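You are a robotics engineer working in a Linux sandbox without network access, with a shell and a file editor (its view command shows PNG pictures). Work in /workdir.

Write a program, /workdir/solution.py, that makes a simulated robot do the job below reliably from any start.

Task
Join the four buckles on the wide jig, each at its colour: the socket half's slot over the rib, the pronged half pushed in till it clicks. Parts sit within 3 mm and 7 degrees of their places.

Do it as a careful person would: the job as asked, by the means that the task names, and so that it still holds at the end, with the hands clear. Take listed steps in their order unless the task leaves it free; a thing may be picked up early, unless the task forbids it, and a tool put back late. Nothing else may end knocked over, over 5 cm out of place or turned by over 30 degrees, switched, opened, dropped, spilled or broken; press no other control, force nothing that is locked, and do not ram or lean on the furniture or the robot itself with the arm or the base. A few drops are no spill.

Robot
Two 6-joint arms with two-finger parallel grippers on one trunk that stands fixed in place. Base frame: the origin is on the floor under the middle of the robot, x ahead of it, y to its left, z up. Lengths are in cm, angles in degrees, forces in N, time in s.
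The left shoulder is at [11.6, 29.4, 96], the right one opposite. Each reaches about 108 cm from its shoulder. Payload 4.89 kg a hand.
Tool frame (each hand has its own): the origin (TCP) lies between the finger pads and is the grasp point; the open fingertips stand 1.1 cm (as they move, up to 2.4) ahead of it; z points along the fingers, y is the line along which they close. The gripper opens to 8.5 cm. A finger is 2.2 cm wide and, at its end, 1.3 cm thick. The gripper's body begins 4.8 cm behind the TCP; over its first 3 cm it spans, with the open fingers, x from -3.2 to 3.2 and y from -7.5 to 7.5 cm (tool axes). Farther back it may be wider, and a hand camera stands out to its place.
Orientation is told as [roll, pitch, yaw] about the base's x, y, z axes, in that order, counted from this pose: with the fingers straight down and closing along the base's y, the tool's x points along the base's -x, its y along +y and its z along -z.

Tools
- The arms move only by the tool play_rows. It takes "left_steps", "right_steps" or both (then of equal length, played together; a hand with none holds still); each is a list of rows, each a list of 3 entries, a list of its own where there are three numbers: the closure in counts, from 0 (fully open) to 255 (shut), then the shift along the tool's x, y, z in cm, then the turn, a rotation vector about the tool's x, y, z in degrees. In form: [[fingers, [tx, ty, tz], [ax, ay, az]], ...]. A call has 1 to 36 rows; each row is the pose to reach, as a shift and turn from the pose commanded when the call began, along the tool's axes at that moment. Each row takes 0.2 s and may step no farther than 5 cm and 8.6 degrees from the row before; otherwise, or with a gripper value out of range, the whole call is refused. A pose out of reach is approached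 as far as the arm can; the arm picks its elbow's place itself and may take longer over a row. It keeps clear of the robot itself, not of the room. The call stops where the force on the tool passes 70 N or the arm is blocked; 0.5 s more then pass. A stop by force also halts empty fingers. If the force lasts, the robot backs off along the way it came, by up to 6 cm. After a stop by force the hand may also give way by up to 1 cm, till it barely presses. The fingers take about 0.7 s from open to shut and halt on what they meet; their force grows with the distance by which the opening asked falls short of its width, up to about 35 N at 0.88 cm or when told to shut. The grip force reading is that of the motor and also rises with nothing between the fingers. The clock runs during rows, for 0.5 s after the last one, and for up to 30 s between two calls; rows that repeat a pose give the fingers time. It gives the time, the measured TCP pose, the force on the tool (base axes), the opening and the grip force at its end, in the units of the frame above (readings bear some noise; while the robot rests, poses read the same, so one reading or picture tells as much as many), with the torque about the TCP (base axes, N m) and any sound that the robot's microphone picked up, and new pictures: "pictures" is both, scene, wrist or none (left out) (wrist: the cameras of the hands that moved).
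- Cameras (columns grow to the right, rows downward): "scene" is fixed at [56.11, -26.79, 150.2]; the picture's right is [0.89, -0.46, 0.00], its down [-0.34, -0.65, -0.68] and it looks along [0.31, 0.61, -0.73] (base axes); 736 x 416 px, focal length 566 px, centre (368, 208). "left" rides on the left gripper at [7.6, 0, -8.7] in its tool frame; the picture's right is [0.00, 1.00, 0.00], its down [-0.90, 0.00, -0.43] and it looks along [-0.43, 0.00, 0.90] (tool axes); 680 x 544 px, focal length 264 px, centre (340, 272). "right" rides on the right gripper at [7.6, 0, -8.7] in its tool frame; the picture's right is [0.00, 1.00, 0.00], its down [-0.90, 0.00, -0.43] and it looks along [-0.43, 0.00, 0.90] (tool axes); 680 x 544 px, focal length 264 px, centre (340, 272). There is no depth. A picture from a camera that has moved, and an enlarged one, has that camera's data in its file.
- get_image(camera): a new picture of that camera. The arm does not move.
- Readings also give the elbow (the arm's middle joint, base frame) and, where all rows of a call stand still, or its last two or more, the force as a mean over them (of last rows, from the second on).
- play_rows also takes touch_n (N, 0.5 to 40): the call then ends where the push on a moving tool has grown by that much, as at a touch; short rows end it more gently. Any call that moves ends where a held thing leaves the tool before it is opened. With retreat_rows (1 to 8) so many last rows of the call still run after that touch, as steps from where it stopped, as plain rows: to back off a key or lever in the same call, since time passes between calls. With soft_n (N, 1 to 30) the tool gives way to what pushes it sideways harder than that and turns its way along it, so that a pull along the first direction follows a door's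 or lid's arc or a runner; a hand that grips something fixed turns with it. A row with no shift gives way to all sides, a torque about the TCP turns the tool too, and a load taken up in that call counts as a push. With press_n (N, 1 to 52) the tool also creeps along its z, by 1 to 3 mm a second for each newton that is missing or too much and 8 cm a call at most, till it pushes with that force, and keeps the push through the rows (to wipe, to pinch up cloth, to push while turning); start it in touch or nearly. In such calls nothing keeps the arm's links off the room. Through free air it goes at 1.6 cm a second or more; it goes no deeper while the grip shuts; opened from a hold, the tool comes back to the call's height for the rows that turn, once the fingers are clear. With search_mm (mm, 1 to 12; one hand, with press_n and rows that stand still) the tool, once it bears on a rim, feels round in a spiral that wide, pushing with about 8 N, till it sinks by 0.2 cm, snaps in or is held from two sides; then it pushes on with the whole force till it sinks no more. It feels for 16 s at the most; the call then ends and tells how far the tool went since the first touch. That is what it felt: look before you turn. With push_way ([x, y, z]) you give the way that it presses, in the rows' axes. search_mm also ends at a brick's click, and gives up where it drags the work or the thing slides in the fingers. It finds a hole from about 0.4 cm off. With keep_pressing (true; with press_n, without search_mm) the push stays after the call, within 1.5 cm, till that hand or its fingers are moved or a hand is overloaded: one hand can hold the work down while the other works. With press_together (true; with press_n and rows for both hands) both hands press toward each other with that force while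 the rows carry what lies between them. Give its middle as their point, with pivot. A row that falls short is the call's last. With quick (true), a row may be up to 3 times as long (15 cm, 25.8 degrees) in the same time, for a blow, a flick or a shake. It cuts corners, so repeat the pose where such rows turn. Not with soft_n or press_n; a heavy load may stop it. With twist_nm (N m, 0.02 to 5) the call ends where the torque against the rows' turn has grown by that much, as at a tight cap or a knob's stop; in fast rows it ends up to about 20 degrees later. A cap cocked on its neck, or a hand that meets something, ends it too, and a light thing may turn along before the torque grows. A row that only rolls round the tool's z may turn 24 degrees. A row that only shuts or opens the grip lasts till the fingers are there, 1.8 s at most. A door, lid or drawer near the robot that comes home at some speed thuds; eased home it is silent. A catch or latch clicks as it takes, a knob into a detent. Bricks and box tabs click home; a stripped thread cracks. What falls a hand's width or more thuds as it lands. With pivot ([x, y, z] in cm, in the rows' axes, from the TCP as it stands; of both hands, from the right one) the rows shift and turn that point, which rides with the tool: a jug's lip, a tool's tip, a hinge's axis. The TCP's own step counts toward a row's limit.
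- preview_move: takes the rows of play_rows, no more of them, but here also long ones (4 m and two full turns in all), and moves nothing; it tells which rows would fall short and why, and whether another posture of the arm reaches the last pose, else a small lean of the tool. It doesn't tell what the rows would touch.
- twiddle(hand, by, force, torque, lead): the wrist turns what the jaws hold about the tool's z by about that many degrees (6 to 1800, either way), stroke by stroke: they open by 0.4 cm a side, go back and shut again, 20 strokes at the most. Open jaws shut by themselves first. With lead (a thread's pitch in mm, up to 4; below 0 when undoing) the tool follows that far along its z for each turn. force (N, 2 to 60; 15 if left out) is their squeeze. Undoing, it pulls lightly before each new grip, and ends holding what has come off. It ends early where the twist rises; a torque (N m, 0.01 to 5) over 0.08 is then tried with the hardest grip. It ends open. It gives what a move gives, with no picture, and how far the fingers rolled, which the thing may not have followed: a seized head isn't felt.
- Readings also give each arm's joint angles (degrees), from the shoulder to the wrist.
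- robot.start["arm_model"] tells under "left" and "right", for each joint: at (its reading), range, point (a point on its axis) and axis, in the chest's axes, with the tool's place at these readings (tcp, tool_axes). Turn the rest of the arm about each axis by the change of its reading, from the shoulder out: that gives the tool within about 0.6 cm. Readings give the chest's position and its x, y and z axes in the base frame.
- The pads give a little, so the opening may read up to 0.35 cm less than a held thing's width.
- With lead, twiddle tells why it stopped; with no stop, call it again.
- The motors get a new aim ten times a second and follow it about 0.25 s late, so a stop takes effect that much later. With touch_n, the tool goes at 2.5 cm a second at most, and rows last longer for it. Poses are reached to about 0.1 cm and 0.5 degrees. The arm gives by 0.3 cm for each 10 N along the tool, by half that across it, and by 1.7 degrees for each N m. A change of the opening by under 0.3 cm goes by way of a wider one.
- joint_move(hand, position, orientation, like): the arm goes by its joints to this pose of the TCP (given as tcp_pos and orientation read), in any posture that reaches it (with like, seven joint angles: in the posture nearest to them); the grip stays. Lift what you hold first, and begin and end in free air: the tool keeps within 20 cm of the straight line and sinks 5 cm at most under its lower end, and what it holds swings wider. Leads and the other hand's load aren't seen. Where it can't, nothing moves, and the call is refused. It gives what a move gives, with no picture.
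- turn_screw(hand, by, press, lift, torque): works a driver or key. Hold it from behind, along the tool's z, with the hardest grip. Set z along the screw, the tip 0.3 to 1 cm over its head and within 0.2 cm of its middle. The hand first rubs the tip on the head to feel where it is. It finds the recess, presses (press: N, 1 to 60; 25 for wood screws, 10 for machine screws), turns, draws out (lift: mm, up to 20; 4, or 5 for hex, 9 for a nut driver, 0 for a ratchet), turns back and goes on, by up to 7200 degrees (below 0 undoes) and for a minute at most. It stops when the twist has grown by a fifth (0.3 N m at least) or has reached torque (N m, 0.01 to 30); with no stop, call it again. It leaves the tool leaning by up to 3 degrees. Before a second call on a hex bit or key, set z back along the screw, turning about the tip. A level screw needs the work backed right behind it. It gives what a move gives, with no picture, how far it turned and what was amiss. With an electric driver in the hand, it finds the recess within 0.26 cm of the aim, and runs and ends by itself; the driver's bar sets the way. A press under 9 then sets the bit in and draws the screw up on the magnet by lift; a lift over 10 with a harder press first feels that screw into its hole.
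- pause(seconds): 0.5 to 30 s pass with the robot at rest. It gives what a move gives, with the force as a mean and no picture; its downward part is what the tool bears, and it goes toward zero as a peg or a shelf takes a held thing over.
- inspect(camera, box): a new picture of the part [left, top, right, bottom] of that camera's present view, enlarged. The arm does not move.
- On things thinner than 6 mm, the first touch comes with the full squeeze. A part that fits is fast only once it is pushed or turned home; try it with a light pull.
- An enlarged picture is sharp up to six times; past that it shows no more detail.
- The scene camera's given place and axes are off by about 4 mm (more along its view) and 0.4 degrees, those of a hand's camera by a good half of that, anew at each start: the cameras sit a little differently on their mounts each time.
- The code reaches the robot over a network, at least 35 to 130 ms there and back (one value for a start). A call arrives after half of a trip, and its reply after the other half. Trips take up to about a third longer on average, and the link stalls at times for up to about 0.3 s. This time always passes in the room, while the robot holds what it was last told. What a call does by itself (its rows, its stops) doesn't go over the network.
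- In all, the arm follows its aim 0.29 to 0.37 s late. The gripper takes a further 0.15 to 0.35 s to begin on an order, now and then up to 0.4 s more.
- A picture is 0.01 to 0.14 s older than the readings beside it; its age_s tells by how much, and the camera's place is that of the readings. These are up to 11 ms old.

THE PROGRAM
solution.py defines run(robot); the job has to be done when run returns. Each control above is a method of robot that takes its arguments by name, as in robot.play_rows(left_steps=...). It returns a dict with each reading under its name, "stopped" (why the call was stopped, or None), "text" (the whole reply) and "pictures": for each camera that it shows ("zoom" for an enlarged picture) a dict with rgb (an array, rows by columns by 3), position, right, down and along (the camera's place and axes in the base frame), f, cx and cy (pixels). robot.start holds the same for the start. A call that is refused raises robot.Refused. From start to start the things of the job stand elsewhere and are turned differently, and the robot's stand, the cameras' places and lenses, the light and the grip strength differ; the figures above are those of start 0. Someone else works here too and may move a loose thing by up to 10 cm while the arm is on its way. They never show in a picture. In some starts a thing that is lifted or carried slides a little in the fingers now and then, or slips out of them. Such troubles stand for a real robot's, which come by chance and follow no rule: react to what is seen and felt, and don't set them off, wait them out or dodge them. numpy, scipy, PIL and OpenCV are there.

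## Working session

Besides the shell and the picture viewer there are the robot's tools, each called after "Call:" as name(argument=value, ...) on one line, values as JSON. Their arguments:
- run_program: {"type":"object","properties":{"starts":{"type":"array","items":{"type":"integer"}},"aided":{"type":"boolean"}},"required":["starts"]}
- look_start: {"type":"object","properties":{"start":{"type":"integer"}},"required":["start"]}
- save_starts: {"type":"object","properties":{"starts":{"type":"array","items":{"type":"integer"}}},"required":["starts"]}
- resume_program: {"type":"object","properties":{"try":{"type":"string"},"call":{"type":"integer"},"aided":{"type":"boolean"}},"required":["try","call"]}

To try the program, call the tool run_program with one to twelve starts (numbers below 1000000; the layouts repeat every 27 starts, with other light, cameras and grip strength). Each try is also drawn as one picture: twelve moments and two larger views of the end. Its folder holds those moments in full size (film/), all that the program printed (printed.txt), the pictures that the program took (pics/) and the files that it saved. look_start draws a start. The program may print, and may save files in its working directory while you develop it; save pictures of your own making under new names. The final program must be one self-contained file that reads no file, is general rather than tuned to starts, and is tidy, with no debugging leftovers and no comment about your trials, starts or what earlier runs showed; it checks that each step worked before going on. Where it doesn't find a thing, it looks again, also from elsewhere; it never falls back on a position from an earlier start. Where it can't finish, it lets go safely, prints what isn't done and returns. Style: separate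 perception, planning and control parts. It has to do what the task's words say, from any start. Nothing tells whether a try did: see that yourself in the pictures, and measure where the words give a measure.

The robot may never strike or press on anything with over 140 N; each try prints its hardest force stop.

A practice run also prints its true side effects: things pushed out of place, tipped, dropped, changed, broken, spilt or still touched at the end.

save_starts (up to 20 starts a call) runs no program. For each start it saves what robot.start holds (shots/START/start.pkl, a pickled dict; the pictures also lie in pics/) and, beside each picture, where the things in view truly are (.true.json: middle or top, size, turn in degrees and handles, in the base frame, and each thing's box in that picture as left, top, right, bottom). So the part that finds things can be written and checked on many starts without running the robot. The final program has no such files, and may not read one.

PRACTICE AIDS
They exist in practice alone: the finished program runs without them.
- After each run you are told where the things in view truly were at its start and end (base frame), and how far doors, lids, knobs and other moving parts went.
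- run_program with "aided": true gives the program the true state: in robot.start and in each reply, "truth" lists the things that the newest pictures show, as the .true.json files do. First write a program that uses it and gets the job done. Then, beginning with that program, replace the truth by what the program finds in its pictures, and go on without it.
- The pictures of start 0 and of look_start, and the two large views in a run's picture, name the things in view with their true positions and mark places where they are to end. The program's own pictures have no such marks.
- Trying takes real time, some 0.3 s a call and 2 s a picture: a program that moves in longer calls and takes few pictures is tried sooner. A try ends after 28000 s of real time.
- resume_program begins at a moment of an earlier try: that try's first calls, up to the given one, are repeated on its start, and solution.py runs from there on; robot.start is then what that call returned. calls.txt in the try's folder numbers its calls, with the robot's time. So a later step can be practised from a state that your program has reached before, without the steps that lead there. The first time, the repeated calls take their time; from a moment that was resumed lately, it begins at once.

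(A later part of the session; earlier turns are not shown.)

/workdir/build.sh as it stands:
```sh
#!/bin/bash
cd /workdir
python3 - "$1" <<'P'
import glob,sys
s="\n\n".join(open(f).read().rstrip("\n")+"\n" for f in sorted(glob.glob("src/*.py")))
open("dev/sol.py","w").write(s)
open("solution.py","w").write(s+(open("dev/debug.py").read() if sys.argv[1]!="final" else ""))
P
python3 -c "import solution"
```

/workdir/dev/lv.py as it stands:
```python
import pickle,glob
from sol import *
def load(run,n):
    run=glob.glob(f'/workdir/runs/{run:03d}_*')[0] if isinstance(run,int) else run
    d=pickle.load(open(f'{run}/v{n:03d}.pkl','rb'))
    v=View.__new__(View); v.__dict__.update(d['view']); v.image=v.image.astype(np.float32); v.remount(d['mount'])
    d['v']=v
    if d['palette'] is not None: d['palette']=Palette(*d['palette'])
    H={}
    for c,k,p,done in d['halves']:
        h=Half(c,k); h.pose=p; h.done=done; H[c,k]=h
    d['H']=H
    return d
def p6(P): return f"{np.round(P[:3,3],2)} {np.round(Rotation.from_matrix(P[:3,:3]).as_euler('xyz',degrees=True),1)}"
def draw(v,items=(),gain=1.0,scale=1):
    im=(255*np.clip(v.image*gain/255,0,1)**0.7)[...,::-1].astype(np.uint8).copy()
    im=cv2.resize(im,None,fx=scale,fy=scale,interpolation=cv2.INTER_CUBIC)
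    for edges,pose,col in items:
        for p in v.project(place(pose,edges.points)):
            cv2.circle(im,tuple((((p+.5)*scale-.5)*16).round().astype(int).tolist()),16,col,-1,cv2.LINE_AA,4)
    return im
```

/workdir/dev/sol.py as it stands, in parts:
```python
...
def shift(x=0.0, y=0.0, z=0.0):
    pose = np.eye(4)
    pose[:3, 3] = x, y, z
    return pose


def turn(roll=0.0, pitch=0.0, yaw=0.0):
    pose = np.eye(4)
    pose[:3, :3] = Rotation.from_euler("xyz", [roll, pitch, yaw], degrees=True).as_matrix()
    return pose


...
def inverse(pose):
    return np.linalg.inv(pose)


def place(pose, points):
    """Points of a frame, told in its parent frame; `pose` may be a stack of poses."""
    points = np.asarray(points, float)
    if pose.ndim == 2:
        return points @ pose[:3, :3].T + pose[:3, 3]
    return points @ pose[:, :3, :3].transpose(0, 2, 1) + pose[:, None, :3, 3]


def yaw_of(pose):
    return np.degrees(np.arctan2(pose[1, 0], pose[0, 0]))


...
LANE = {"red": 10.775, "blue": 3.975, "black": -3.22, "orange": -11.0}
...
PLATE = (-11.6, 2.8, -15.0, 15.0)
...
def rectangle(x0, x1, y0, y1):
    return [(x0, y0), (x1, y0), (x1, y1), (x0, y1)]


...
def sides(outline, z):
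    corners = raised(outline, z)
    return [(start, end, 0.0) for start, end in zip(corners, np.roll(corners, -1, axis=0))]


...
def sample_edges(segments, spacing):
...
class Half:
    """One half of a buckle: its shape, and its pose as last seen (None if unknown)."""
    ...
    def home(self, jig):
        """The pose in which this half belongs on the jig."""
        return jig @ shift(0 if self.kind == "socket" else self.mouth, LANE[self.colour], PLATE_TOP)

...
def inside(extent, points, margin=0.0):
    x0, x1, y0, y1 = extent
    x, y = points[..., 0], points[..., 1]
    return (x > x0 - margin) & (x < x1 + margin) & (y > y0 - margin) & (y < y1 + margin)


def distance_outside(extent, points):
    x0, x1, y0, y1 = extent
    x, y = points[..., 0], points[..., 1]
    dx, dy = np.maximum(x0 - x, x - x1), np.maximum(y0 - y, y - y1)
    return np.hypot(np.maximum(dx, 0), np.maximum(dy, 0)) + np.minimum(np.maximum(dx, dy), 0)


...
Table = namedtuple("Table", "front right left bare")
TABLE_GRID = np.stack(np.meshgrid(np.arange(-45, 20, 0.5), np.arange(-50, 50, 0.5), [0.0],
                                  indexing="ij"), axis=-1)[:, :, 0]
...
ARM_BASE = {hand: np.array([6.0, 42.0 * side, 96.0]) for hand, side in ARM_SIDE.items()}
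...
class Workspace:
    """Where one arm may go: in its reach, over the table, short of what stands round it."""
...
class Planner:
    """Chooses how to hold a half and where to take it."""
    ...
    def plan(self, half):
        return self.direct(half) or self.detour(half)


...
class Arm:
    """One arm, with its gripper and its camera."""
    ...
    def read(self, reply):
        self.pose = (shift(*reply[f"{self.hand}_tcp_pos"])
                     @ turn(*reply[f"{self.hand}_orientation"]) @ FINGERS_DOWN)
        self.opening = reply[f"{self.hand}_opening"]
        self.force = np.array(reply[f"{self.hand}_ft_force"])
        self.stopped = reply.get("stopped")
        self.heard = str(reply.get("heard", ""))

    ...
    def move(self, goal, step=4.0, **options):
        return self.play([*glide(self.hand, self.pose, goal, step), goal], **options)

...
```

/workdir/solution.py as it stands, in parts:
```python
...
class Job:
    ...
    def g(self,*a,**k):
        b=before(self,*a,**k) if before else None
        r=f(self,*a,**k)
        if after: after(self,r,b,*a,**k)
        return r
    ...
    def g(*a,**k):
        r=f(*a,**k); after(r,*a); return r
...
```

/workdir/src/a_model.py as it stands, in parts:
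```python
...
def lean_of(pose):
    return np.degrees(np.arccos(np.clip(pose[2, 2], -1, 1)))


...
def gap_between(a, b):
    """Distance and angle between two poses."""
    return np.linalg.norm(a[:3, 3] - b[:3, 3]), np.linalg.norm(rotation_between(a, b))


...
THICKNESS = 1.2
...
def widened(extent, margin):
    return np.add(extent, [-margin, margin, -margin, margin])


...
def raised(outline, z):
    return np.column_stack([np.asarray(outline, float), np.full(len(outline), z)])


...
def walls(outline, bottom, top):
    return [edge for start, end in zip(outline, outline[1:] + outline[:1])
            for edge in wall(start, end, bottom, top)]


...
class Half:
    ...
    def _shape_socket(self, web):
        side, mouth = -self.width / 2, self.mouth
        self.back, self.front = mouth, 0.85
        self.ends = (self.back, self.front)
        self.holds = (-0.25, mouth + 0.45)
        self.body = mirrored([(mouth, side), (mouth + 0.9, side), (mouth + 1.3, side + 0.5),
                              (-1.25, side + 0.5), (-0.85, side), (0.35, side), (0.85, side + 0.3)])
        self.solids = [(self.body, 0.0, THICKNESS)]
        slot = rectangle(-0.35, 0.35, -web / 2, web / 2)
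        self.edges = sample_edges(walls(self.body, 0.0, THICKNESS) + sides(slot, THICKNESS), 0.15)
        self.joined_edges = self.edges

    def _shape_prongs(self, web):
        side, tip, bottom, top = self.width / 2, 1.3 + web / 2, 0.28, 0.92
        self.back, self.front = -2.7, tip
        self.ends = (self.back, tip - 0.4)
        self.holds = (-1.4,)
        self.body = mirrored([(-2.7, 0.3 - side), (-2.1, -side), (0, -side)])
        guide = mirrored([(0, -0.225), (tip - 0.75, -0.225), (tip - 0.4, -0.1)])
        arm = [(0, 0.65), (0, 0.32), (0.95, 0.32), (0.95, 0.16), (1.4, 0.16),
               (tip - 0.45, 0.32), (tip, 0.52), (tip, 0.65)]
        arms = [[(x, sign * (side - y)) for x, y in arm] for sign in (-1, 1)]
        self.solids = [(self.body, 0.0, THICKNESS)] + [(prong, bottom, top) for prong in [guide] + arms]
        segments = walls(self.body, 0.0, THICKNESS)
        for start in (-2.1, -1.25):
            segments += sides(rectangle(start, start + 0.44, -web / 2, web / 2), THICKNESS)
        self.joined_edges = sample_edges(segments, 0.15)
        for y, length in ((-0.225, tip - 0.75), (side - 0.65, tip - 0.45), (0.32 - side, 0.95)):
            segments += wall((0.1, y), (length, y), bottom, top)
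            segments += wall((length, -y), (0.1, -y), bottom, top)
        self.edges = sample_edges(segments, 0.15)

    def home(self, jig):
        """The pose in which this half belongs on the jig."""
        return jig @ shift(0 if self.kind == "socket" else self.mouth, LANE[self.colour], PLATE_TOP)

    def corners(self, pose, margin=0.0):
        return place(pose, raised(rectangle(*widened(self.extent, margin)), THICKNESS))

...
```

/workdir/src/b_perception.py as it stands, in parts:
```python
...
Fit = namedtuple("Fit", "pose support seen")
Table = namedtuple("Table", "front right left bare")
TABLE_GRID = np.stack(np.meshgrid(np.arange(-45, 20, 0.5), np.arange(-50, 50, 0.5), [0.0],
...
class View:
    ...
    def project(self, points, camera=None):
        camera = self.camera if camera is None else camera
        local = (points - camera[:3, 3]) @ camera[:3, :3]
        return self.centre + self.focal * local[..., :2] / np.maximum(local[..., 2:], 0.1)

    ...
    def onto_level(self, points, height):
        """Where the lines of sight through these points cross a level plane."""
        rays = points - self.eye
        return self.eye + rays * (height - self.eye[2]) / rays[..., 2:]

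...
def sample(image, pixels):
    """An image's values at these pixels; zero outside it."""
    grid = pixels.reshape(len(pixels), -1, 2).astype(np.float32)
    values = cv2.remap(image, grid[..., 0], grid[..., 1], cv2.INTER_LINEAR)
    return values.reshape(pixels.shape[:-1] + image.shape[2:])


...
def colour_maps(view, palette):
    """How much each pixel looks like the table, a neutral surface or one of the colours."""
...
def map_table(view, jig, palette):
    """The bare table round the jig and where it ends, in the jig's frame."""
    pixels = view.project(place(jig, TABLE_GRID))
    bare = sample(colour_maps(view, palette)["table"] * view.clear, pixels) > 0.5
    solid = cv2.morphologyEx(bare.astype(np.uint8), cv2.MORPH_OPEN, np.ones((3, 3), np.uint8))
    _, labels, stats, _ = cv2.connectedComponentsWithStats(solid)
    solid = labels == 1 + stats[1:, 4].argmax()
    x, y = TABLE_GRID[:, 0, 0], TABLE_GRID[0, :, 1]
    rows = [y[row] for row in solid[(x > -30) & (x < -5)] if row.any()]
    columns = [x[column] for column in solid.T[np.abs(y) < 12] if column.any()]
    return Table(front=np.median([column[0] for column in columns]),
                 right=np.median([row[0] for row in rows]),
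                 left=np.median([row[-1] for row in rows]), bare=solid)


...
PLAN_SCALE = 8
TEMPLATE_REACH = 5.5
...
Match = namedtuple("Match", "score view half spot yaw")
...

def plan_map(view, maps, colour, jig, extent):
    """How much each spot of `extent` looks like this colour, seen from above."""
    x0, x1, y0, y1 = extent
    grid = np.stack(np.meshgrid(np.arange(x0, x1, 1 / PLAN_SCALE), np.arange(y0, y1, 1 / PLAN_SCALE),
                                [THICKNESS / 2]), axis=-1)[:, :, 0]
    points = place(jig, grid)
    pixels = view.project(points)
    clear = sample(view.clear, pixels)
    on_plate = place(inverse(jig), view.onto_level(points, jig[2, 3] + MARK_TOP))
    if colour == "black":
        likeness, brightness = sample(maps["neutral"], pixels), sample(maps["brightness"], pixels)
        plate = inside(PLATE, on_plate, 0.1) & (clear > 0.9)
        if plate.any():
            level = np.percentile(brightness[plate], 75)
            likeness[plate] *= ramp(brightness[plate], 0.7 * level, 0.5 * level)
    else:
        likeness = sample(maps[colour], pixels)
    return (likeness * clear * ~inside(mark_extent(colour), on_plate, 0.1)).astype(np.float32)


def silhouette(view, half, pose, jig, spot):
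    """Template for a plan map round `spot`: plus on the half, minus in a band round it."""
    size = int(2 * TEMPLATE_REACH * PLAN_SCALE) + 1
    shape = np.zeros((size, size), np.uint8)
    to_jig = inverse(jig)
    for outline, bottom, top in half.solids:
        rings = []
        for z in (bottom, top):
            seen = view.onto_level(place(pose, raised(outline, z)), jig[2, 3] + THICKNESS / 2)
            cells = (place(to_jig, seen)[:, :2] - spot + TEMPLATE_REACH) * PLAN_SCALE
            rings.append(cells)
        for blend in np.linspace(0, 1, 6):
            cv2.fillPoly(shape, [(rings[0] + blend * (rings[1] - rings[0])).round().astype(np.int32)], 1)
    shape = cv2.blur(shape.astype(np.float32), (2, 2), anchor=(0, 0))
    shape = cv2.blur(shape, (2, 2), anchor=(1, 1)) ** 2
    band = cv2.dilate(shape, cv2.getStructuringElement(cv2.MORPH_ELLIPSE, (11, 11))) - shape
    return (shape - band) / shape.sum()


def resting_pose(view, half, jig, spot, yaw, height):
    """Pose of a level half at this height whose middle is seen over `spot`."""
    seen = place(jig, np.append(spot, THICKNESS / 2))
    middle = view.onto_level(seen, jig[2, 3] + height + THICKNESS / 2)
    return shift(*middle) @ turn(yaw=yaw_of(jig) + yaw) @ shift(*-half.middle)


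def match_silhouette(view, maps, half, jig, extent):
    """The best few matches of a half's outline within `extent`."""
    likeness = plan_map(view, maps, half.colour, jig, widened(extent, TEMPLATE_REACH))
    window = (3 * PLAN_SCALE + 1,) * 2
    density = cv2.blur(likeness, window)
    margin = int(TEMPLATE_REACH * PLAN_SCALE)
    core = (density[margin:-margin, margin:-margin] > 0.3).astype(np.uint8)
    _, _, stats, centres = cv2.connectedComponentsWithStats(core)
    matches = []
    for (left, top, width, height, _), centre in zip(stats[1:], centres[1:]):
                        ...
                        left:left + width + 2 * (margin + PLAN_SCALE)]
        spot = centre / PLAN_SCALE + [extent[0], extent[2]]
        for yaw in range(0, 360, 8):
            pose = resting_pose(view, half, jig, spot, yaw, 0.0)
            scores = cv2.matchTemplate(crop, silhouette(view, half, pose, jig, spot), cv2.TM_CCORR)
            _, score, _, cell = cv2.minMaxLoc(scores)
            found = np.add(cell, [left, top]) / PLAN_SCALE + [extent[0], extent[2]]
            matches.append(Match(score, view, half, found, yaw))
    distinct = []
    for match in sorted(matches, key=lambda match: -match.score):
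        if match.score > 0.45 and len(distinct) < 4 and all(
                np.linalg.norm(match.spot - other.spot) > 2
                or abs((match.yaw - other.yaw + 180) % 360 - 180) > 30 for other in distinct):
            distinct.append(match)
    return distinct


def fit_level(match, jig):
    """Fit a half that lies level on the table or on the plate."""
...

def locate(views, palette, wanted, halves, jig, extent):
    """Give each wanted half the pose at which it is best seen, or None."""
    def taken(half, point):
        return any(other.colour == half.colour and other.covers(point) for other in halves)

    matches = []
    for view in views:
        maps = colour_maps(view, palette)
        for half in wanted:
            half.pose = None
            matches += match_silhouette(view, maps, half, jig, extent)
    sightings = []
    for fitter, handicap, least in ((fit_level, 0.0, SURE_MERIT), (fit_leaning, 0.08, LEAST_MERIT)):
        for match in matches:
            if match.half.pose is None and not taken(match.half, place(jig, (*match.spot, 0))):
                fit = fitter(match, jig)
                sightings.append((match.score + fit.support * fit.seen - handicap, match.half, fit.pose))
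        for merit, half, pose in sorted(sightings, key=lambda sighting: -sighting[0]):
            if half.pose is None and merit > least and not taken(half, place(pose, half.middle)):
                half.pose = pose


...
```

View /workdir/pics/t11.png

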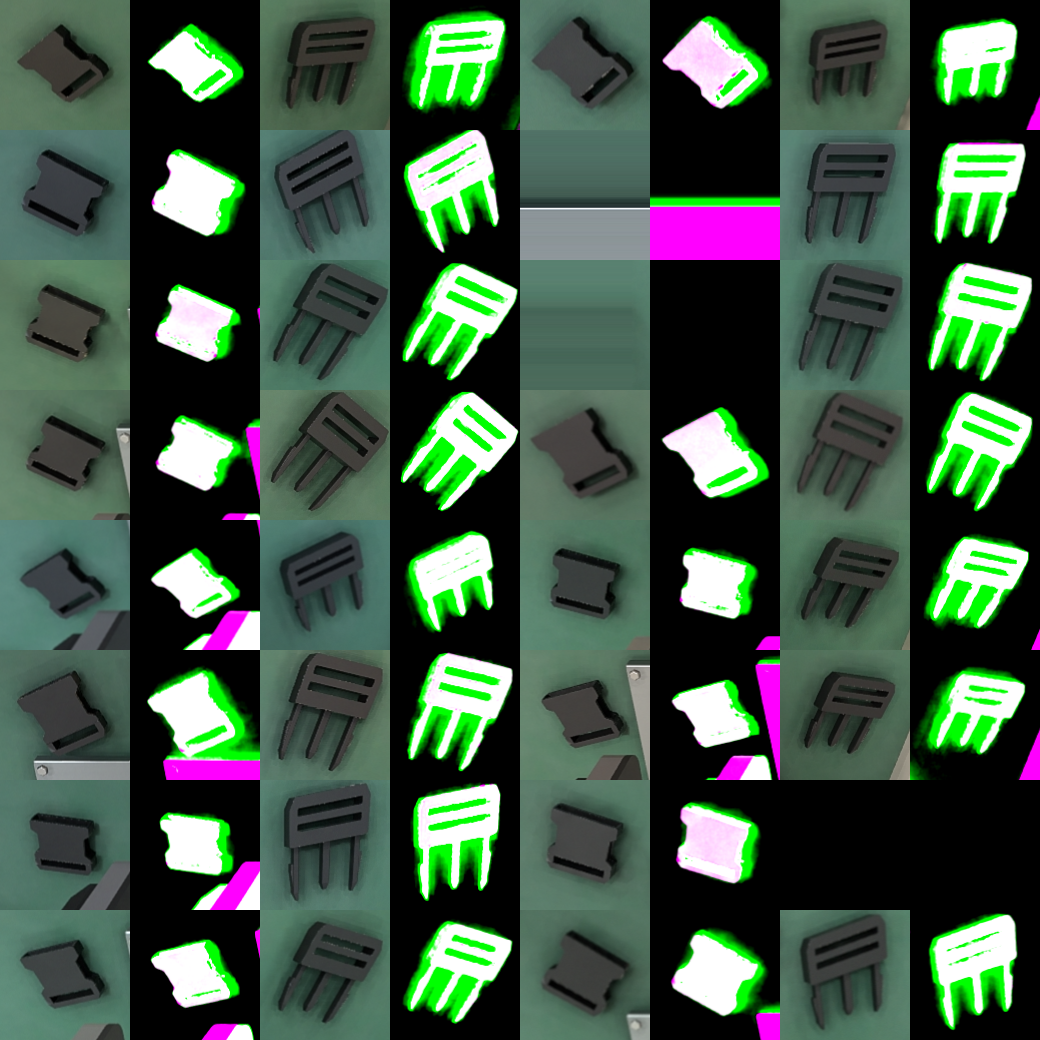

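```bash
cd /workdir; for r in 010_start9 011_start10; do grep "survey black socket\|examine.*black socket\|sight.*black socket" runs/$r/printed.txt | cut -c1-150; done; cd dev; python3 - <<'E'
from lv import *
for run in ('010_start9','011_start10'):
    for n in range(5,12):
        d=load('/workdir/runs/'+run,n); h=d['H']['black','socket']
        print(run,n,d['who'],None if h.pose is None else p6(inverse(d['jig'])@h.pose), d['v'].focal)
E
```

```text
  survey black socket half [-10.76, -19.44, 0.0] [0.0, 0.0, 5.0]
   examine v13 black socket half [-10.79, -19.41, 0.0] [0.0, 0.0, 4.9] moved [-0.02, 0.03, 0.0] [0.0, 0.0, -0.1]
  survey black socket half [-17.61, -15.44, 0.0] [0.0, 0.0, -22.4]
   examine v13 black socket half [-17.57, -15.37, 0.0] [0.0, 0.0, -22.4] moved [0.01, 0.08, 0.0] [0.0, 0.0, 0.1]
010_start9 5 survey None 506.5
010_start9 6 survey None 503.3
010_start9 7 examine [-10.76 -19.44   0.  ] [0. 0. 5.] 969.1
010_start9 8 measure_hold [-10.76 -19.44   0.  ] [0. 0. 5.] 989.2
010_start9 9 fit [-10.76 -19.44   0.  ] [0. 0. 5.] 1099.9
010_start9 10 examine [-10.76 -19.44   0.  ] [0. 0. 5.] 929.0
010_start9 11 measure_hold [-10.76 -19.44   0.  ] [0. 0. 5.] 937.5
011_start10 5 survey None 506.5
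011_start10 6 survey None 505.0
011_start10 7 examine [-17.61 -15.44   0.  ] [  0.    0.  -22.4] 1093.2
011_start10 8 measure_hold [-17.61 -15.44   0.  ] [  0.    0.  -22.4] 1120.6
011_start10 9 fit [-17.61 -15.44   0.  ] [  0.    0.  -22.4] 1195.3
011_start10 10 examine [-17.61 -15.44   0.  ] [  0.    0.  -22.4] 962.6
011_start10 11 measure_hold [-17.61 -15.44   0.  ] [  0.    0.  -22.4] 956.2
```

```bash
cd /workdir; grep -n "" runs/011_start3/calls.txt | awk -F: '{print}' | cut -c1-260 | grep -E " (29[5-9]|3[0-3][0-9])\.[0-9]" | head -40; head -5 runs/011_start3/calls.txt | cut -c1-200; grep -h "slide " runs/01[01]*/printed.txt | cut -c1-100 | sort | awk '{print $2,$3,$4,$5,$10,$11,$12}' | column -c 200
```

```text
170:170 295.7 s play_rows
171:171 298.5 s play_rows
172:172 298.6 s inspect
173:173 300.4 s play_rows
174:174 302.9 s play_rows
175:175 306.8 s play_rows
176:176 309.2 s play_rows
177:177 310.5 s play_rows
178:178 311.7 s play_rows
179:179 315.2 s play_rows
180:180 316.8 s play_rows
181:181 317.8 s play_rows
182:182 318.9 s play_rows
183:183 319.9 s play_rows
184:184 321.6 s play_rows
185:185 321.6 s inspect
186:186 323.3 s play_rows
187:187 324.3 s play_rows
188:188 328.2 s play_rows
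189:189 330.6 s play_rows
190:190 332.3 s play_rows
191:191 333.5 s play_rows
192:192 333.5 s inspect
193:193 336.2 s play_rows
194:194 336.2 s inspect
195:195 338.9 s play_rows
1 2.0 s play_rows
2 4.5 s play_rows
3 4.5 s get_image
4 7.1 s play_rows
5 7.2 s get_imagebash: column: command not found
```

```bash
cd /workdir; grep -h "slide " runs/01[01]*/printed.txt | python3 -c "
import sys,re,numpy as np
R=[]
for l in sys.stdin:
    n=[float(x) for x in re.findall(r'-?\d+\.\d+',l)]
    R.append([('True' in l)]+n)
R=np.array(R); print(len(R),R[:,0].sum()); print('depth',np.sort(R[:,1])); print('F',np.sort(R[:,7]))"; grep -h "check.*pronged" runs/01[01]*/printed.txt | python3 -c "
import sys,re,numpy as np
R=np.array([[float(x) for x in re.findall(r'-?\d+\.\d+',l)] for l in sys.stdin]); print(np.round(np.percentile(R,[0,5,50,95,100],axis=0),2))"; grep -h "check.*socket" runs/01[01]*/printed.txt | python3 -c "
import sys,re,numpy as np
R=np.array([[float(x) for x in re.findall(r'-?\d+\.\d+',l)] for l in sys.stdin]); print(np.round(np.percentile(R,[0,5,50,95,100],axis=0),2))"
```

```text
64 63.0
depth [-0.1  -0.05 -0.04 -0.04 -0.03 -0.03 -0.02 -0.02 -0.02 -0.01 -0.   -0.
  0.    0.01  0.01  0.01  0.02  0.02  0.02  0.02  0.02  0.02  0.03  0.03
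  0.03  0.03  0.04  0.04  0.05  0.05  0.05  0.05  0.06  0.06  0.06  0.06
  0.06  0.06  0.07  0.07  0.07  0.08  0.08  0.08  0.08  0.08  0.08  0.09
  0.09  0.1   0.1   0.1   0.1   0.1   0.11  0.12  0.13  0.13  0.14  0.15
  0.15  0.15  0.16  0.36]
F [-15.1 -14.5 -14.4 -12.8 -12.3 -12.3 -11.7 -11.5 -11.3 -11.  -11.  -11.
 -10.7 -10.7 -10.3 -10.2  -9.8  -9.6  -9.5  -9.   -8.8  -7.9  -7.9  -7.8
  -7.8  -7.6  -7.1  -7.   -6.8  -6.6  -6.6  -6.4  -6.4  -6.4  -6.2  -5.9
  -5.8  -5.7  -5.6  -5.4  -5.4  -5.3  -5.2  -5.2  -5.2  -5.1  -4.8  -4.7
  -4.7  -4.7  -4.5  -4.5  -4.4  -4.4  -4.   -4.   -4.   -3.8  -3.6  -3.4
  -2.8  -2.7  -2.1  -0.9]
[[-0.07 -0.08  0.    0.    0.   -0.6   0.85  1.  ]
 [-0.03 -0.04  0.    0.    0.   -0.24  0.87  1.  ]
 [-0.02  0.    0.    0.    0.    0.    1.    1.  ]
 [ 0.09  0.04  0.    0.    0.    0.2   1.    1.  ]
 [ 0.14  0.11  0.    0.    0.    0.7   1.    1.  ]]
[[-0.1  -0.11  0.    0.    0.   -0.6   0.74  1.  ]
 [-0.05 -0.08  0.    0.    0.   -0.3   0.82  1.  ]
 [ 0.04  0.01  0.    0.    0.    0.    0.88  1.  ]
 [ 0.07  0.07  0.    0.    0.    0.2   1.    1.  ]
 [ 0.1   0.09  0.    0.    0.    0.8   1.    1.  ]]
```

```bash
cd /workdir; cp solution.py dev/solution_backup.py; cat dev/sol.py > solution.py; cat >> solution.py <<'E'

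def run(robot):
    arm=Arm.__new__(Arm); arm.robot=robot; arm.hand='left'; arm.read(robot.start); arm.asked=4.7-1.2
    print(robot.start['text'][:900])
    p0=arm.pose.copy()
    robot.get_image(camera='left')
    for d in (0.1,0.2,0.3,0.4):
        arm.move(shift(d)@p0,0.05,touch_n=10)
        print(d,arm.pose[:3,3]-p0[:3,3],arm.force,arm.heard,arm.stopped)
        if arm.stopped or np.linalg.norm(arm.force)>16: break
    p0=arm.pose.copy()
    for d in (-0.15,-0.3,-0.4,-0.5,-0.6,-0.7,-0.8,-1.0,-1.3,-2):
        arm.move(shift(d)@p0,0.05)
        print(d,arm.pose[:3,3]-p0[:3,3],arm.force,arm.heard,arm.stopped)
    for d in (-1.0,-0.8,-0.6,-0.5,-0.4,-0.3,-0.2,-0.1):
        arm.move(shift(d)@p0,0.05)
        print(d,arm.pose[:3,3]-p0[:3,3],arm.force,arm.heard,arm.stopped)
E
```

```text
(no output)
```

Call:
resume_program(try="011_start3", call=178)

```text
start 3: the program ran to its end; ended at 351 s after 23 calls; force stops 0; side effects: buckle black prong is still touched; picture: runs/012_start3/film.png
truly, at the start (base frame, cm): buckle socket half middle [77.5, 22.2, 74.6], turned -90.0 degrees; buckle socket half middle [78.1, 47.6, 74.6], turned -57.0 degrees; buckle socket half middle [90.7, 4.5, 74.6], turned -99.0 degrees; buckle socket half middle [79.7, 34.3, 74.6], turned -83.0 degrees; buckle prong half middle [70.6, 33.4, 74.6], turned -96.0 degrees; buckle prong half middle [77.1, 8.7, 74.6], turned -119.0 degrees; buckle prong half middle [67.0, 41.2, 74.6], turned -80.0 degrees; buckle prong half middle [66.5, 24.4, 74.6], turned -95.0 degrees; large lock plunger middle [73.4, -13.7, 76.1], turned -90.0 degrees; large lock spring middle [77.8, -13.7, 75.7], turned -90.0 degrees; large lock plunger middle [73.4, -21.2, 76.1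], turned -90.0 degrees; large lock shell middle [82.4, -13.7, 76.4], turned -90.0 degrees; lock parts board middle [77.8, -21.2, 75.6], turned -90.0 degrees; large lock plunger middle [73.4, -28.7, 76.1], turned -90.0 degrees
truly, at the end (base frame, cm): buckle socket half middle [94.3, 38.3, 75.6], turned -90.0 degrees; buckle socket half middle [94.2, 31.5, 75.6], turned -90.0 degrees; buckle socket half middle [94.0, 24.2, 75.6], turned -90.0 degrees; buckle socket half middle [93.7, 16.5, 75.6], turned -91.0 degrees; buckle prong half middle [92.0, 38.3, 75.6], turned -90.0 degrees; buckle prong half middle [91.7, 31.5, 75.6], turned -90.0 degrees; buckle prong half middle [91.5, 24.2, 75.6], turned -90.0 degrees; buckle prong half middle [66.5, 24.4, 74.6], turned -95.0 degrees; leaflet middle [113.6, 31.4, 87.3], turned -91.0 degrees; large lock shell middle [82.4, -13.7, 76.4], turned -90.0 degrees; large lock plunger middle [73.4, -13.7, 76.1], turned -90.0 degrees
time: 310.2
left_tcp_pos: [89.78, 24.27, 77.72]
left_orientation: [0.1, -24.4, 0.1]
left_ft_force: [-6.7, 0.7, 1.1]
left_moment: [0.02, 0.13, 0.0]
left_opening: 4.69
left_grip_force: 32.4
left_joint angles: [3.4, 55.4, 0.0, 73.2, 153.0, 91.5, 3.1]
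left_elbow: [40.76, 39.16, 120.26]
right_tcp_pos: [41.51, -14.31, 108.07]
right_orientation: [0.1, 0.0, -0.1]
right_ft_force: [0.2, 0.0, -0.3]
right_moment: [0.01, 0.0, 0.02]
right_opening: 8.53
right_grip_force: 0.1
right_joint angles: [20.6, -7.8, 0.0, 106.4, 98.6, 89.9, 20.7]
right_elbow: [0.39, -43.19, 138.32]
left joints allow a turn about the tool's z of: [170.0, -170.0]
chest position: [-0.04, -0.0, 96.0]
chest axes: [[1.0, 0.0, 0.0002], [0.0, 1.0, 0.0], [-0.0002, 0.0, 1.0]]
heard: snap
0.1 [ 0.   -0.01  0.  ] [-6.8  0.5  1.3]  None
0.2 [ 0.02 -0.02  0.01] [-14.9   2.    2.1]  None
0.3 [ 0.   -0.05  0.  ] [-1.1  0.7  1.1]  stopped in row 7 (left hand): the force on the tool changed by as much as was asked; the commanded pose now lies on the row's line, as far along as the tool got
-0.15 [-0.1   0.03  0.01] [1.  0.1 0. ]  None
-0.3 [-0.13  0.04  0.  ] [ 7.4  0.2 -1.1]  None
-0.4 [-0.62 -0.07  0.  ] [0.6 0.5 0.3] pop None
-0.5 [-0.49 -0.03 -0.02] [-0.2 -0.8  2.6]  None
-0.6 [-0.56  0.13  0.  ] [-0.6 -0.7  0.6]  None
-0.7 [-0.64 -0.07  0.  ] [-0.5  0.  -0.1]  None
-0.8 [-0.82 -0.03 -0.01] [-0.1  0.1  0.1]  None
-1.0 [-1.07 -0.04  0.  ] [-0.1 -0.2  0.2]  None
-1.3 [-1.22  0.07  0.  ] [-0.4 -0.2  0.2]  None
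-2 [-2.05 -0.01  0.02] [-0.2  0.2 -0.8]  None
-1.0 [-0.98  0.03  0.01] [-0.6  0.   0.9]  None
-0.8 [-0.75 -0.06  0.  ] [ 0.2 -1.3 -0.2]  None
-0.6 [-0.67  0.01 -0.01] [-0.4  0.5 -0.1]  None
-0.5 [-0.5   0.05  0.  ] [ 0.2 -0.2  0.2]  None
-0.4 [-0.43  0.   -0.01] [-0.3  0.3  0.5]  None
-0.3 [-0.3  -0.04  0.01] [-0.4 -0.7 -0.1]  None
-0.2 [-0.19  0.03 -0.02] [-0.5  0.7  0.6]  None
-0.1 [-0.11 -0.03 -0.01] [-0.6 -1.3 -0.2]  None
```

```bash
cd /workdir; cp dev/solution_backup.py solution.py; nproc; cd dev; cat > t12.py <<'E'
import pickle,time,sys,os
os.environ['OMP_NUM_THREADS']='1'; os.environ['OPENBLAS_NUM_THREADS']='1'
from sol import *
from multiprocessing import Pool
L=pickle.load(open('layouts.pkl','rb'))
def outline(h,pose): return place(pose,sample_edges(sides(rectangle(*h.extent),0),0.3).points)
def trial(seed):
    rng=np.random.default_rng(seed); i=list(L)[rng.integers(len(L))]; l=L[i]
    jig=l['jig']; hand=min(ARM_BASE,key=lambda h:np.linalg.norm(ARM_BASE[h]-jig[:3,3]))
    sp=Workspace(hand,jig,Table(-35,-38,30,inside((-35,7,-37,30),TABLE_GRID)))
    H=[Half(c,k) for k in('socket','pronged') for c in LANE]
    for h in H: h.pose=l['parts'][h.colour,h.kind]
    k=rng.integers(8)
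    for h in H[:k]: h.pose=h.home(jig); h.done=True
    h=H[k]; mid=place(h.pose,h.middle)*[1,1,0]; p0=h.pose
    for _ in range(200):
        a=rng.uniform(0,2*np.pi); r=rng.uniform(3,10)
        pose=shift(r*np.cos(a),r*np.sin(a))@shift(*mid)@turn(yaw=rng.uniform(-30,30))@shift(*-mid)@p0
        o=outline(h,pose); oj=place(inverse(jig),o)
        if not inside((-35,3,-37,30),oj).all() or distance_outside(PLATE,oj).min()<0.1: continue
        if any(distance_outside(g.extent,place(inverse(g.pose),o)).min()<0.1 for g in H if g is not h): continue
        break
    h.pose=pose
    pl=Planner(sp,H); p=pl.plan(h)
    m=place(inverse(jig)@pose,h.middle)
    near=min(distance_outside(g.extent,place(inverse(g.pose),o)).min() for g in H if g is not h)
    return (p is not None, p is not None and p.final, i,hand,h.name,m[:2].round(1).tolist(),round(yaw_of(inverse(jig)@pose)),'plate',round(distance_outside(PLATE,oj).min(),1),'nb',round(near,1),seed)
if __name__=='__main__':
    R=Pool(os.cpu_count()).map(trial,range(int(sys.argv[1])))
    print(np.mean([r[0] for r in R]),np.mean([r[1] for r in R]))
    for r in R:
        if not r[0]: print(*r[2:])
E
time python3 t12.py 600
```

```text
2
0.99 0.94
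9 right blue socket half [-9.8, 22.9] 5 plate 5.7 nb 9.0 172
3 left blue socket half [-14.7, 13.1] 56 plate 0.2 nb 0.4 273
17 right blue socket half [-0.8, 24.0] 50 plate 6.0 nb 8.6 403
7 right blue socket half [-5.4, 24.8] 42 plate 6.8 nb 9.6 518
18 right blue socket half [-4.5, 26.8] -16 plate 9.3 nb 11.9 519
9 right blue socket half [-9.5, 18.1] 46 plate 0.1 nb 5.9 545
real	0m47.783s
user	1m32.184s
sys	0m0.420s
```

```bash
cd /workdir; python3 - <<'E'
import re
p='src/a_model.py'; s=open(p).read()
s=s.replace('''        slot = rectangle(-0.35, 0.35, -web / 2, web / 2)
        self.edges = sample_edges(walls(self.body, 0.0, THICKNESS) + sides(slot, THICKNESS), 0.15)
        self.joined_edges = self.edges
''','''        self.slots = [rectangle(-0.35, 0.35, -web / 2, web / 2)]
        self.edges = self.joined_edges = sample_edges(self._body_edges(), 0.15)
''')
s=s.replace('''        segments = walls(self.body, 0.0, THICKNESS)
        for start in (-2.1, -1.25):
            segments += sides(rectangle(start, start + 0.44, -web / 2, web / 2), THICKNESS)
        self.joined_edges''','''        self.slots = [rectangle(start, start + 0.44, -web / 2, web / 2) for start in (-2.1, -1.25)]
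        segments = self._body_edges()
        self.joined_edges''')
s=s.replace('''    def home(self, jig):''','''    def _body_edges(self):
        rims = [side for slot in self.slots for side in sides(slot, THICKNESS)]
        return walls(self.body, 0.0, THICKNESS) + rims

    def home(self, jig):''')
open(p,'w').write(s)

p='src/b_perception.py'; s=open(p).read()
a=s.index('def silhouette('); b=s.index('def resting_pose(')
s=s[:a]+'''def silhouette(view, half, pose, jig, spot):
    """Template for a plan map round `spot`: plus on the half's top, minus in a band round it."""
    size = int(2 * TEMPLATE_REACH * PLAN_SCALE) + 1
    to_jig = inverse(jig)

    def cells(outline, z):
        seen = view.onto_level(place(pose, raised(outline, z)), jig[2, 3] + THICKNESS / 2)
        return (place(to_jig, seen)[:, :2] - spot + TEMPLATE_REACH) * PLAN_SCALE

    def filled(rings):
        canvas = np.zeros((2 * size, 2 * size), np.uint8)
        for ring in rings:
            cv2.fillPoly(canvas, [(2 * ring + 0.5).round().astype(np.int32)], 1)
        return cv2.resize(canvas.astype(np.float32), (size, size), interpolation=cv2.INTER_AREA)

    rims = [(cells(outline, top), cells(outline, bottom)) for outline, bottom, top in half.solids]
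    whole = filled(top + blend * (foot - top) for top, foot in rims for blend in np.linspace(0, 1, 6))
    tops = filled(top for top, _ in rims) * (1 - filled(cells(slot, THICKNESS) for slot in half.slots))
    band = cv2.dilate(whole, cv2.getStructuringElement(cv2.MORPH_ELLIPSE, (11, 11))) - whole
    return tops / tops.sum() - band / whole.sum()


'''+s[b:]
a=s.index('def match_silhouette('); b=s.index('    distinct = []')
s=s[:a]+'''def crowded_boxes(likeness):
    """Boxes (left, top, right, bottom), none too large, that cover where the colour is dense."""
    margin, tile = int(TEMPLATE_REACH * PLAN_SCALE), 10 * PLAN_SCALE
    dense = cv2.blur(likeness, (3 * PLAN_SCALE + 1,) * 2)[margin:-margin, margin:-margin] > 0.25
    for left, top, width, height, _ in cv2.connectedComponentsWithStats(dense.astype(np.uint8))[2][1:]:
        for x, y in product(range(left, left + width, tile), range(top, top + height, tile)):
            if dense[y:y + tile, x:x + tile].any():
                yield (max(0, x - PLAN_SCALE), max(0, y - PLAN_SCALE),
                       min(x + tile, left + width) + PLAN_SCALE, min(y + tile, top + height) + PLAN_SCALE)


def match_silhouette(view, maps, half, jig, table, extent):
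    """The best few matches of a half's outline within `extent`."""
    likeness = plan_map(view, maps, half.colour, jig, table, widened(extent, TEMPLATE_REACH))
    size, origin = int(2 * TEMPLATE_REACH * PLAN_SCALE), np.array([extent[0], extent[2]])
    matches = []
    for left, top, right, bottom in crowded_boxes(likeness):
        crop = likeness[top:bottom + size, left:right + size]
        spot = origin + np.array([left + right, top + bottom]) / 2 / PLAN_SCALE
        for yaw in range(0, 360, 8):
            pose = resting_pose(view, half, jig, spot, yaw, 0.0)
            scores = cv2.matchTemplate(crop, silhouette(view, half, pose, jig, spot), cv2.TM_CCORR)
            _, score, _, cell = cv2.minMaxLoc(scores)
            matches.append(Match(score, view, half, origin + np.add(cell, [left, top]) / PLAN_SCALE, yaw))
'''+s[b:]
s=s.replace('def plan_map(view, maps, colour, jig, extent):','def plan_map(view, maps, colour, jig, table, extent):')
s=s.replace('''    clear = sample(view.clear, pixels)
    on_plate''','''    clear = sample(view.clear, pixels) * inside(table.extent, grid, 0.5)
    on_plate''')
s=s.replace('Table = namedtuple("Table", "front right left bare")','Table = namedtuple("Table", "extent bare")')
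s=s.replace('''    return Table(front=np.median([column[0] for column in columns]),
                 right=np.median([row[0] for row in rows]),
                 left=np.median([row[-1] for row in rows]), bare=solid)''','''    front = np.median([column[0] for column in columns])
    right, left = np.median([(row[0], row[-1]) for row in rows], axis=0)
    return Table((front, PLATE[1] + 2, right, left), solid)''')
s=s.replace('def locate(views, palette, wanted, halves, jig, extent):','def locate(views, palette, wanted, halves, jig, table, extent):')
s=s.replace('match_silhouette(view, maps, half, jig, extent)\n','match_silhouette(view, maps, half, jig, table, extent)\n')
open(p,'w').write(s)
E
./build.sh dev; cd dev; cat > t13.py <<'E'
import os
os.environ['OMP_NUM_THREADS']='1'; os.environ['OPENBLAS_NUM_THREADS']='1'
from lv import *
import time,sys
from multiprocessing import Pool
T=Table((-35,4.8,-38,30),None)
def job(run):
    out=[]; ds=[load(run,n) for n in range(1,len(glob.glob(run+'/v*.pkl'))+1)]
    for n,d in enumerate(ds[:-1]):
        nxt=ds[n+1]
        if d['who']=='examine':
            ch=[k for k,h in d['H'].items() if h.pose is not None and nxt['H'][k].pose is not None and not np.allclose(h.pose,nxt['H'][k].pose)]
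            items=[(k,nxt['H'][k].pose) for k in ch]
        elif d['who']=='survey' and n<7:
            e=next(x for x in ds[n:] if x['who']=='examine')
            items=[(k,h.pose) for k,h in e['H'].items() if h.pose is not None]
        else: continue
        v=d['v']; maps=colour_maps(v,d['palette']); jig=d['jig']
        for k,pose in items:
            h=d['H'][k]
            px=v.project(h.corners(pose))
            if (px<5).any() or (px>v.size-5).any(): continue
            x,y,_=place(inverse(jig)@pose,h.middle)
            ext=widened((x,x,y,y),2.5) if d['who']=='examine' else T.extent
            t=time.time(); ms=match_silhouette(v,maps,h,jig,T,ext); t=time.time()-t
            good=[];bad=[]
            for m in ms:
                f=fit_level(m,jig); dist,ang=gap_between(f.pose,pose)
                (good if dist<0.35 and ang<4 else bad).append((m.score,f.support,f.seen))
            mer=lambda r:r[0]+r[1]*r[2]
            out.append((os.path.basename(run),n+1,d['who'],k,max(good,key=mer,default=(0,0,0)),max(bad,key=mer,default=(0,0,0)),t,lean_of(pose)))
    return out
if __name__=='__main__':
    R=sum(Pool(2).map(job,sorted(glob.glob('/workdir/runs/01[01]_*'))),[])
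    pickle.dump(R,open('t13.pkl','wb'))
    for who in('survey','examine'):
        for k in sorted({r[3] for r in R}):
            S=[r for r in R if r[2]==who and r[3]==k and r[7]<1]
            g=np.array([r[4] for r in S]); b=np.array([r[5] for r in S])
            print(who,k,len(S),'good min',g.min(0).round(2),'med',np.median(g,0).round(2),'bad max',b.max(0).round(2),'badmerit',(b[:,0]+b[:,1]*b[:,2]).max().round(2),'t',round(np.mean([r[6] for r in S]),2))
    for r in R:
        if r[4][0]+r[4][1]*r[4][2]<1.55 or r[7]>1: print(r[:4],np.round(r[4],2),np.round(r[5],2),round(r[7]))
E
time python3 t13.py
```

```text
survey ('black', 'pronged') 15 good min [0.84 0.93 1.  ] med [0.88 0.98 1.  ] bad max [0.65 0.61 1.  ] badmerit 1.14 t 0.84
survey ('black', 'socket') 16 good min [0.91 0.88 0.83] med [0.95 0.97 1.  ] bad max [0.94 0.76 1.  ] badmerit 1.68 t 0.75
survey ('blue', 'pronged') 16 good min [0.87 0.82 1.  ] med [0.91 0.92 1.  ] bad max [0.64 0.53 1.  ] badmerit 1.13 t 0.19
survey ('blue', 'socket') 16 good min [0.92 0.9  0.9 ] med [0.95 0.98 1.  ] bad max [0.91 0.68 1.  ] badmerit 1.58 t 0.17
survey ('orange', 'pronged') 27 good min [0.83 0.83 1.  ] med [0.9  0.95 1.  ] bad max [0.59 0.58 1.  ] badmerit 1.13 t 0.29
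survey ('orange', 'socket') 16 good min [0.93 0.97 1.  ] med [0.96 0.99 1.  ] bad max [0.92 0.67 1.  ] badmerit 1.58 t 0.27
survey ('red', 'pronged') 16 good min [0.86 0.82 1.  ] med [0.91 0.95 1.  ] bad max [0.73 0.55 1.  ] badmerit 1.18 t 0.33
survey ('red', 'socket') 30 good min [0.94 0.9  1.  ] med [0.96 0.96 1.  ] bad max [0.89 0.58 1.  ] badmerit 1.46 t 0.21
examine ('black', 'pronged') 20 good min [0.81 0.9  1.  ] med [0.87 0.96 1.  ] bad max [0.55 0.53 1.  ] badmerit 1.09 t 0.13
examine ('black', 'socket') 18 good min [0.8  0.95 1.  ] med [0.95 0.99 1.  ] bad max [0.89 0.62 1.  ] badmerit 1.47 t 0.09
examine ('blue', 'pronged') 16 good min [0.84 0.91 1.  ] med [0.9  0.99 1.  ] bad max [0.62 0.64 1.  ] badmerit 1.22 t 0.12
examine ('blue', 'socket') 16 good min [0.92 0.93 1.  ] med [0.96 1.   1.  ] bad max [0.89 0.62 1.  ] badmerit 1.52 t 0.09
examine ('orange', 'pronged') 17 good min [0.84 0.99 1.  ] med [0.92 1.   1.  ] bad max [0.49 0.57 1.  ] badmerit 1.02 t 0.13
examine ('orange', 'socket') 17 good min [0.84 0.98 1.  ] med [0.97 0.99 1.  ] bad max [0.91 0.66 1.  ] badmerit 1.55 t 0.09
examine ('red', 'pronged') 16 good min [0.82 0.97 1.  ] med [0.89 0.98 1.  ] bad max [0.61 0.62 1.  ] badmerit 1.21 t 0.12
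examine ('red', 'socket') 16 good min [0.91 0.93 1.  ] med [0.95 1.   1.  ] bad max [0.88 0.67 1.  ] badmerit 1.54 t 0.09
('010_start19', 26, 'examine', ('blue', 'pronged')) [0 0 0] [0.76 0.42 1.  ] 13
('010_start19', 27, 'examine', ('blue', 'pronged')) [0 0 0] [0.78 0.57 1.  ] 14
('011_start1', 6, 'survey', ('orange', 'pronged')) [0 0 0] [0.78 0.81 1.  ] 10
('011_start3', 23, 'examine', ('orange', 'socket')) [0 0 0] [0.84 0.54 1.  ] 12
('011_start3', 24, 'examine', ('orange', 'socket')) [0 0 0] [0.85 0.45 1.  ] 12
real	1m58.884s
user	3m45.182s
sys	0m5.381s
```

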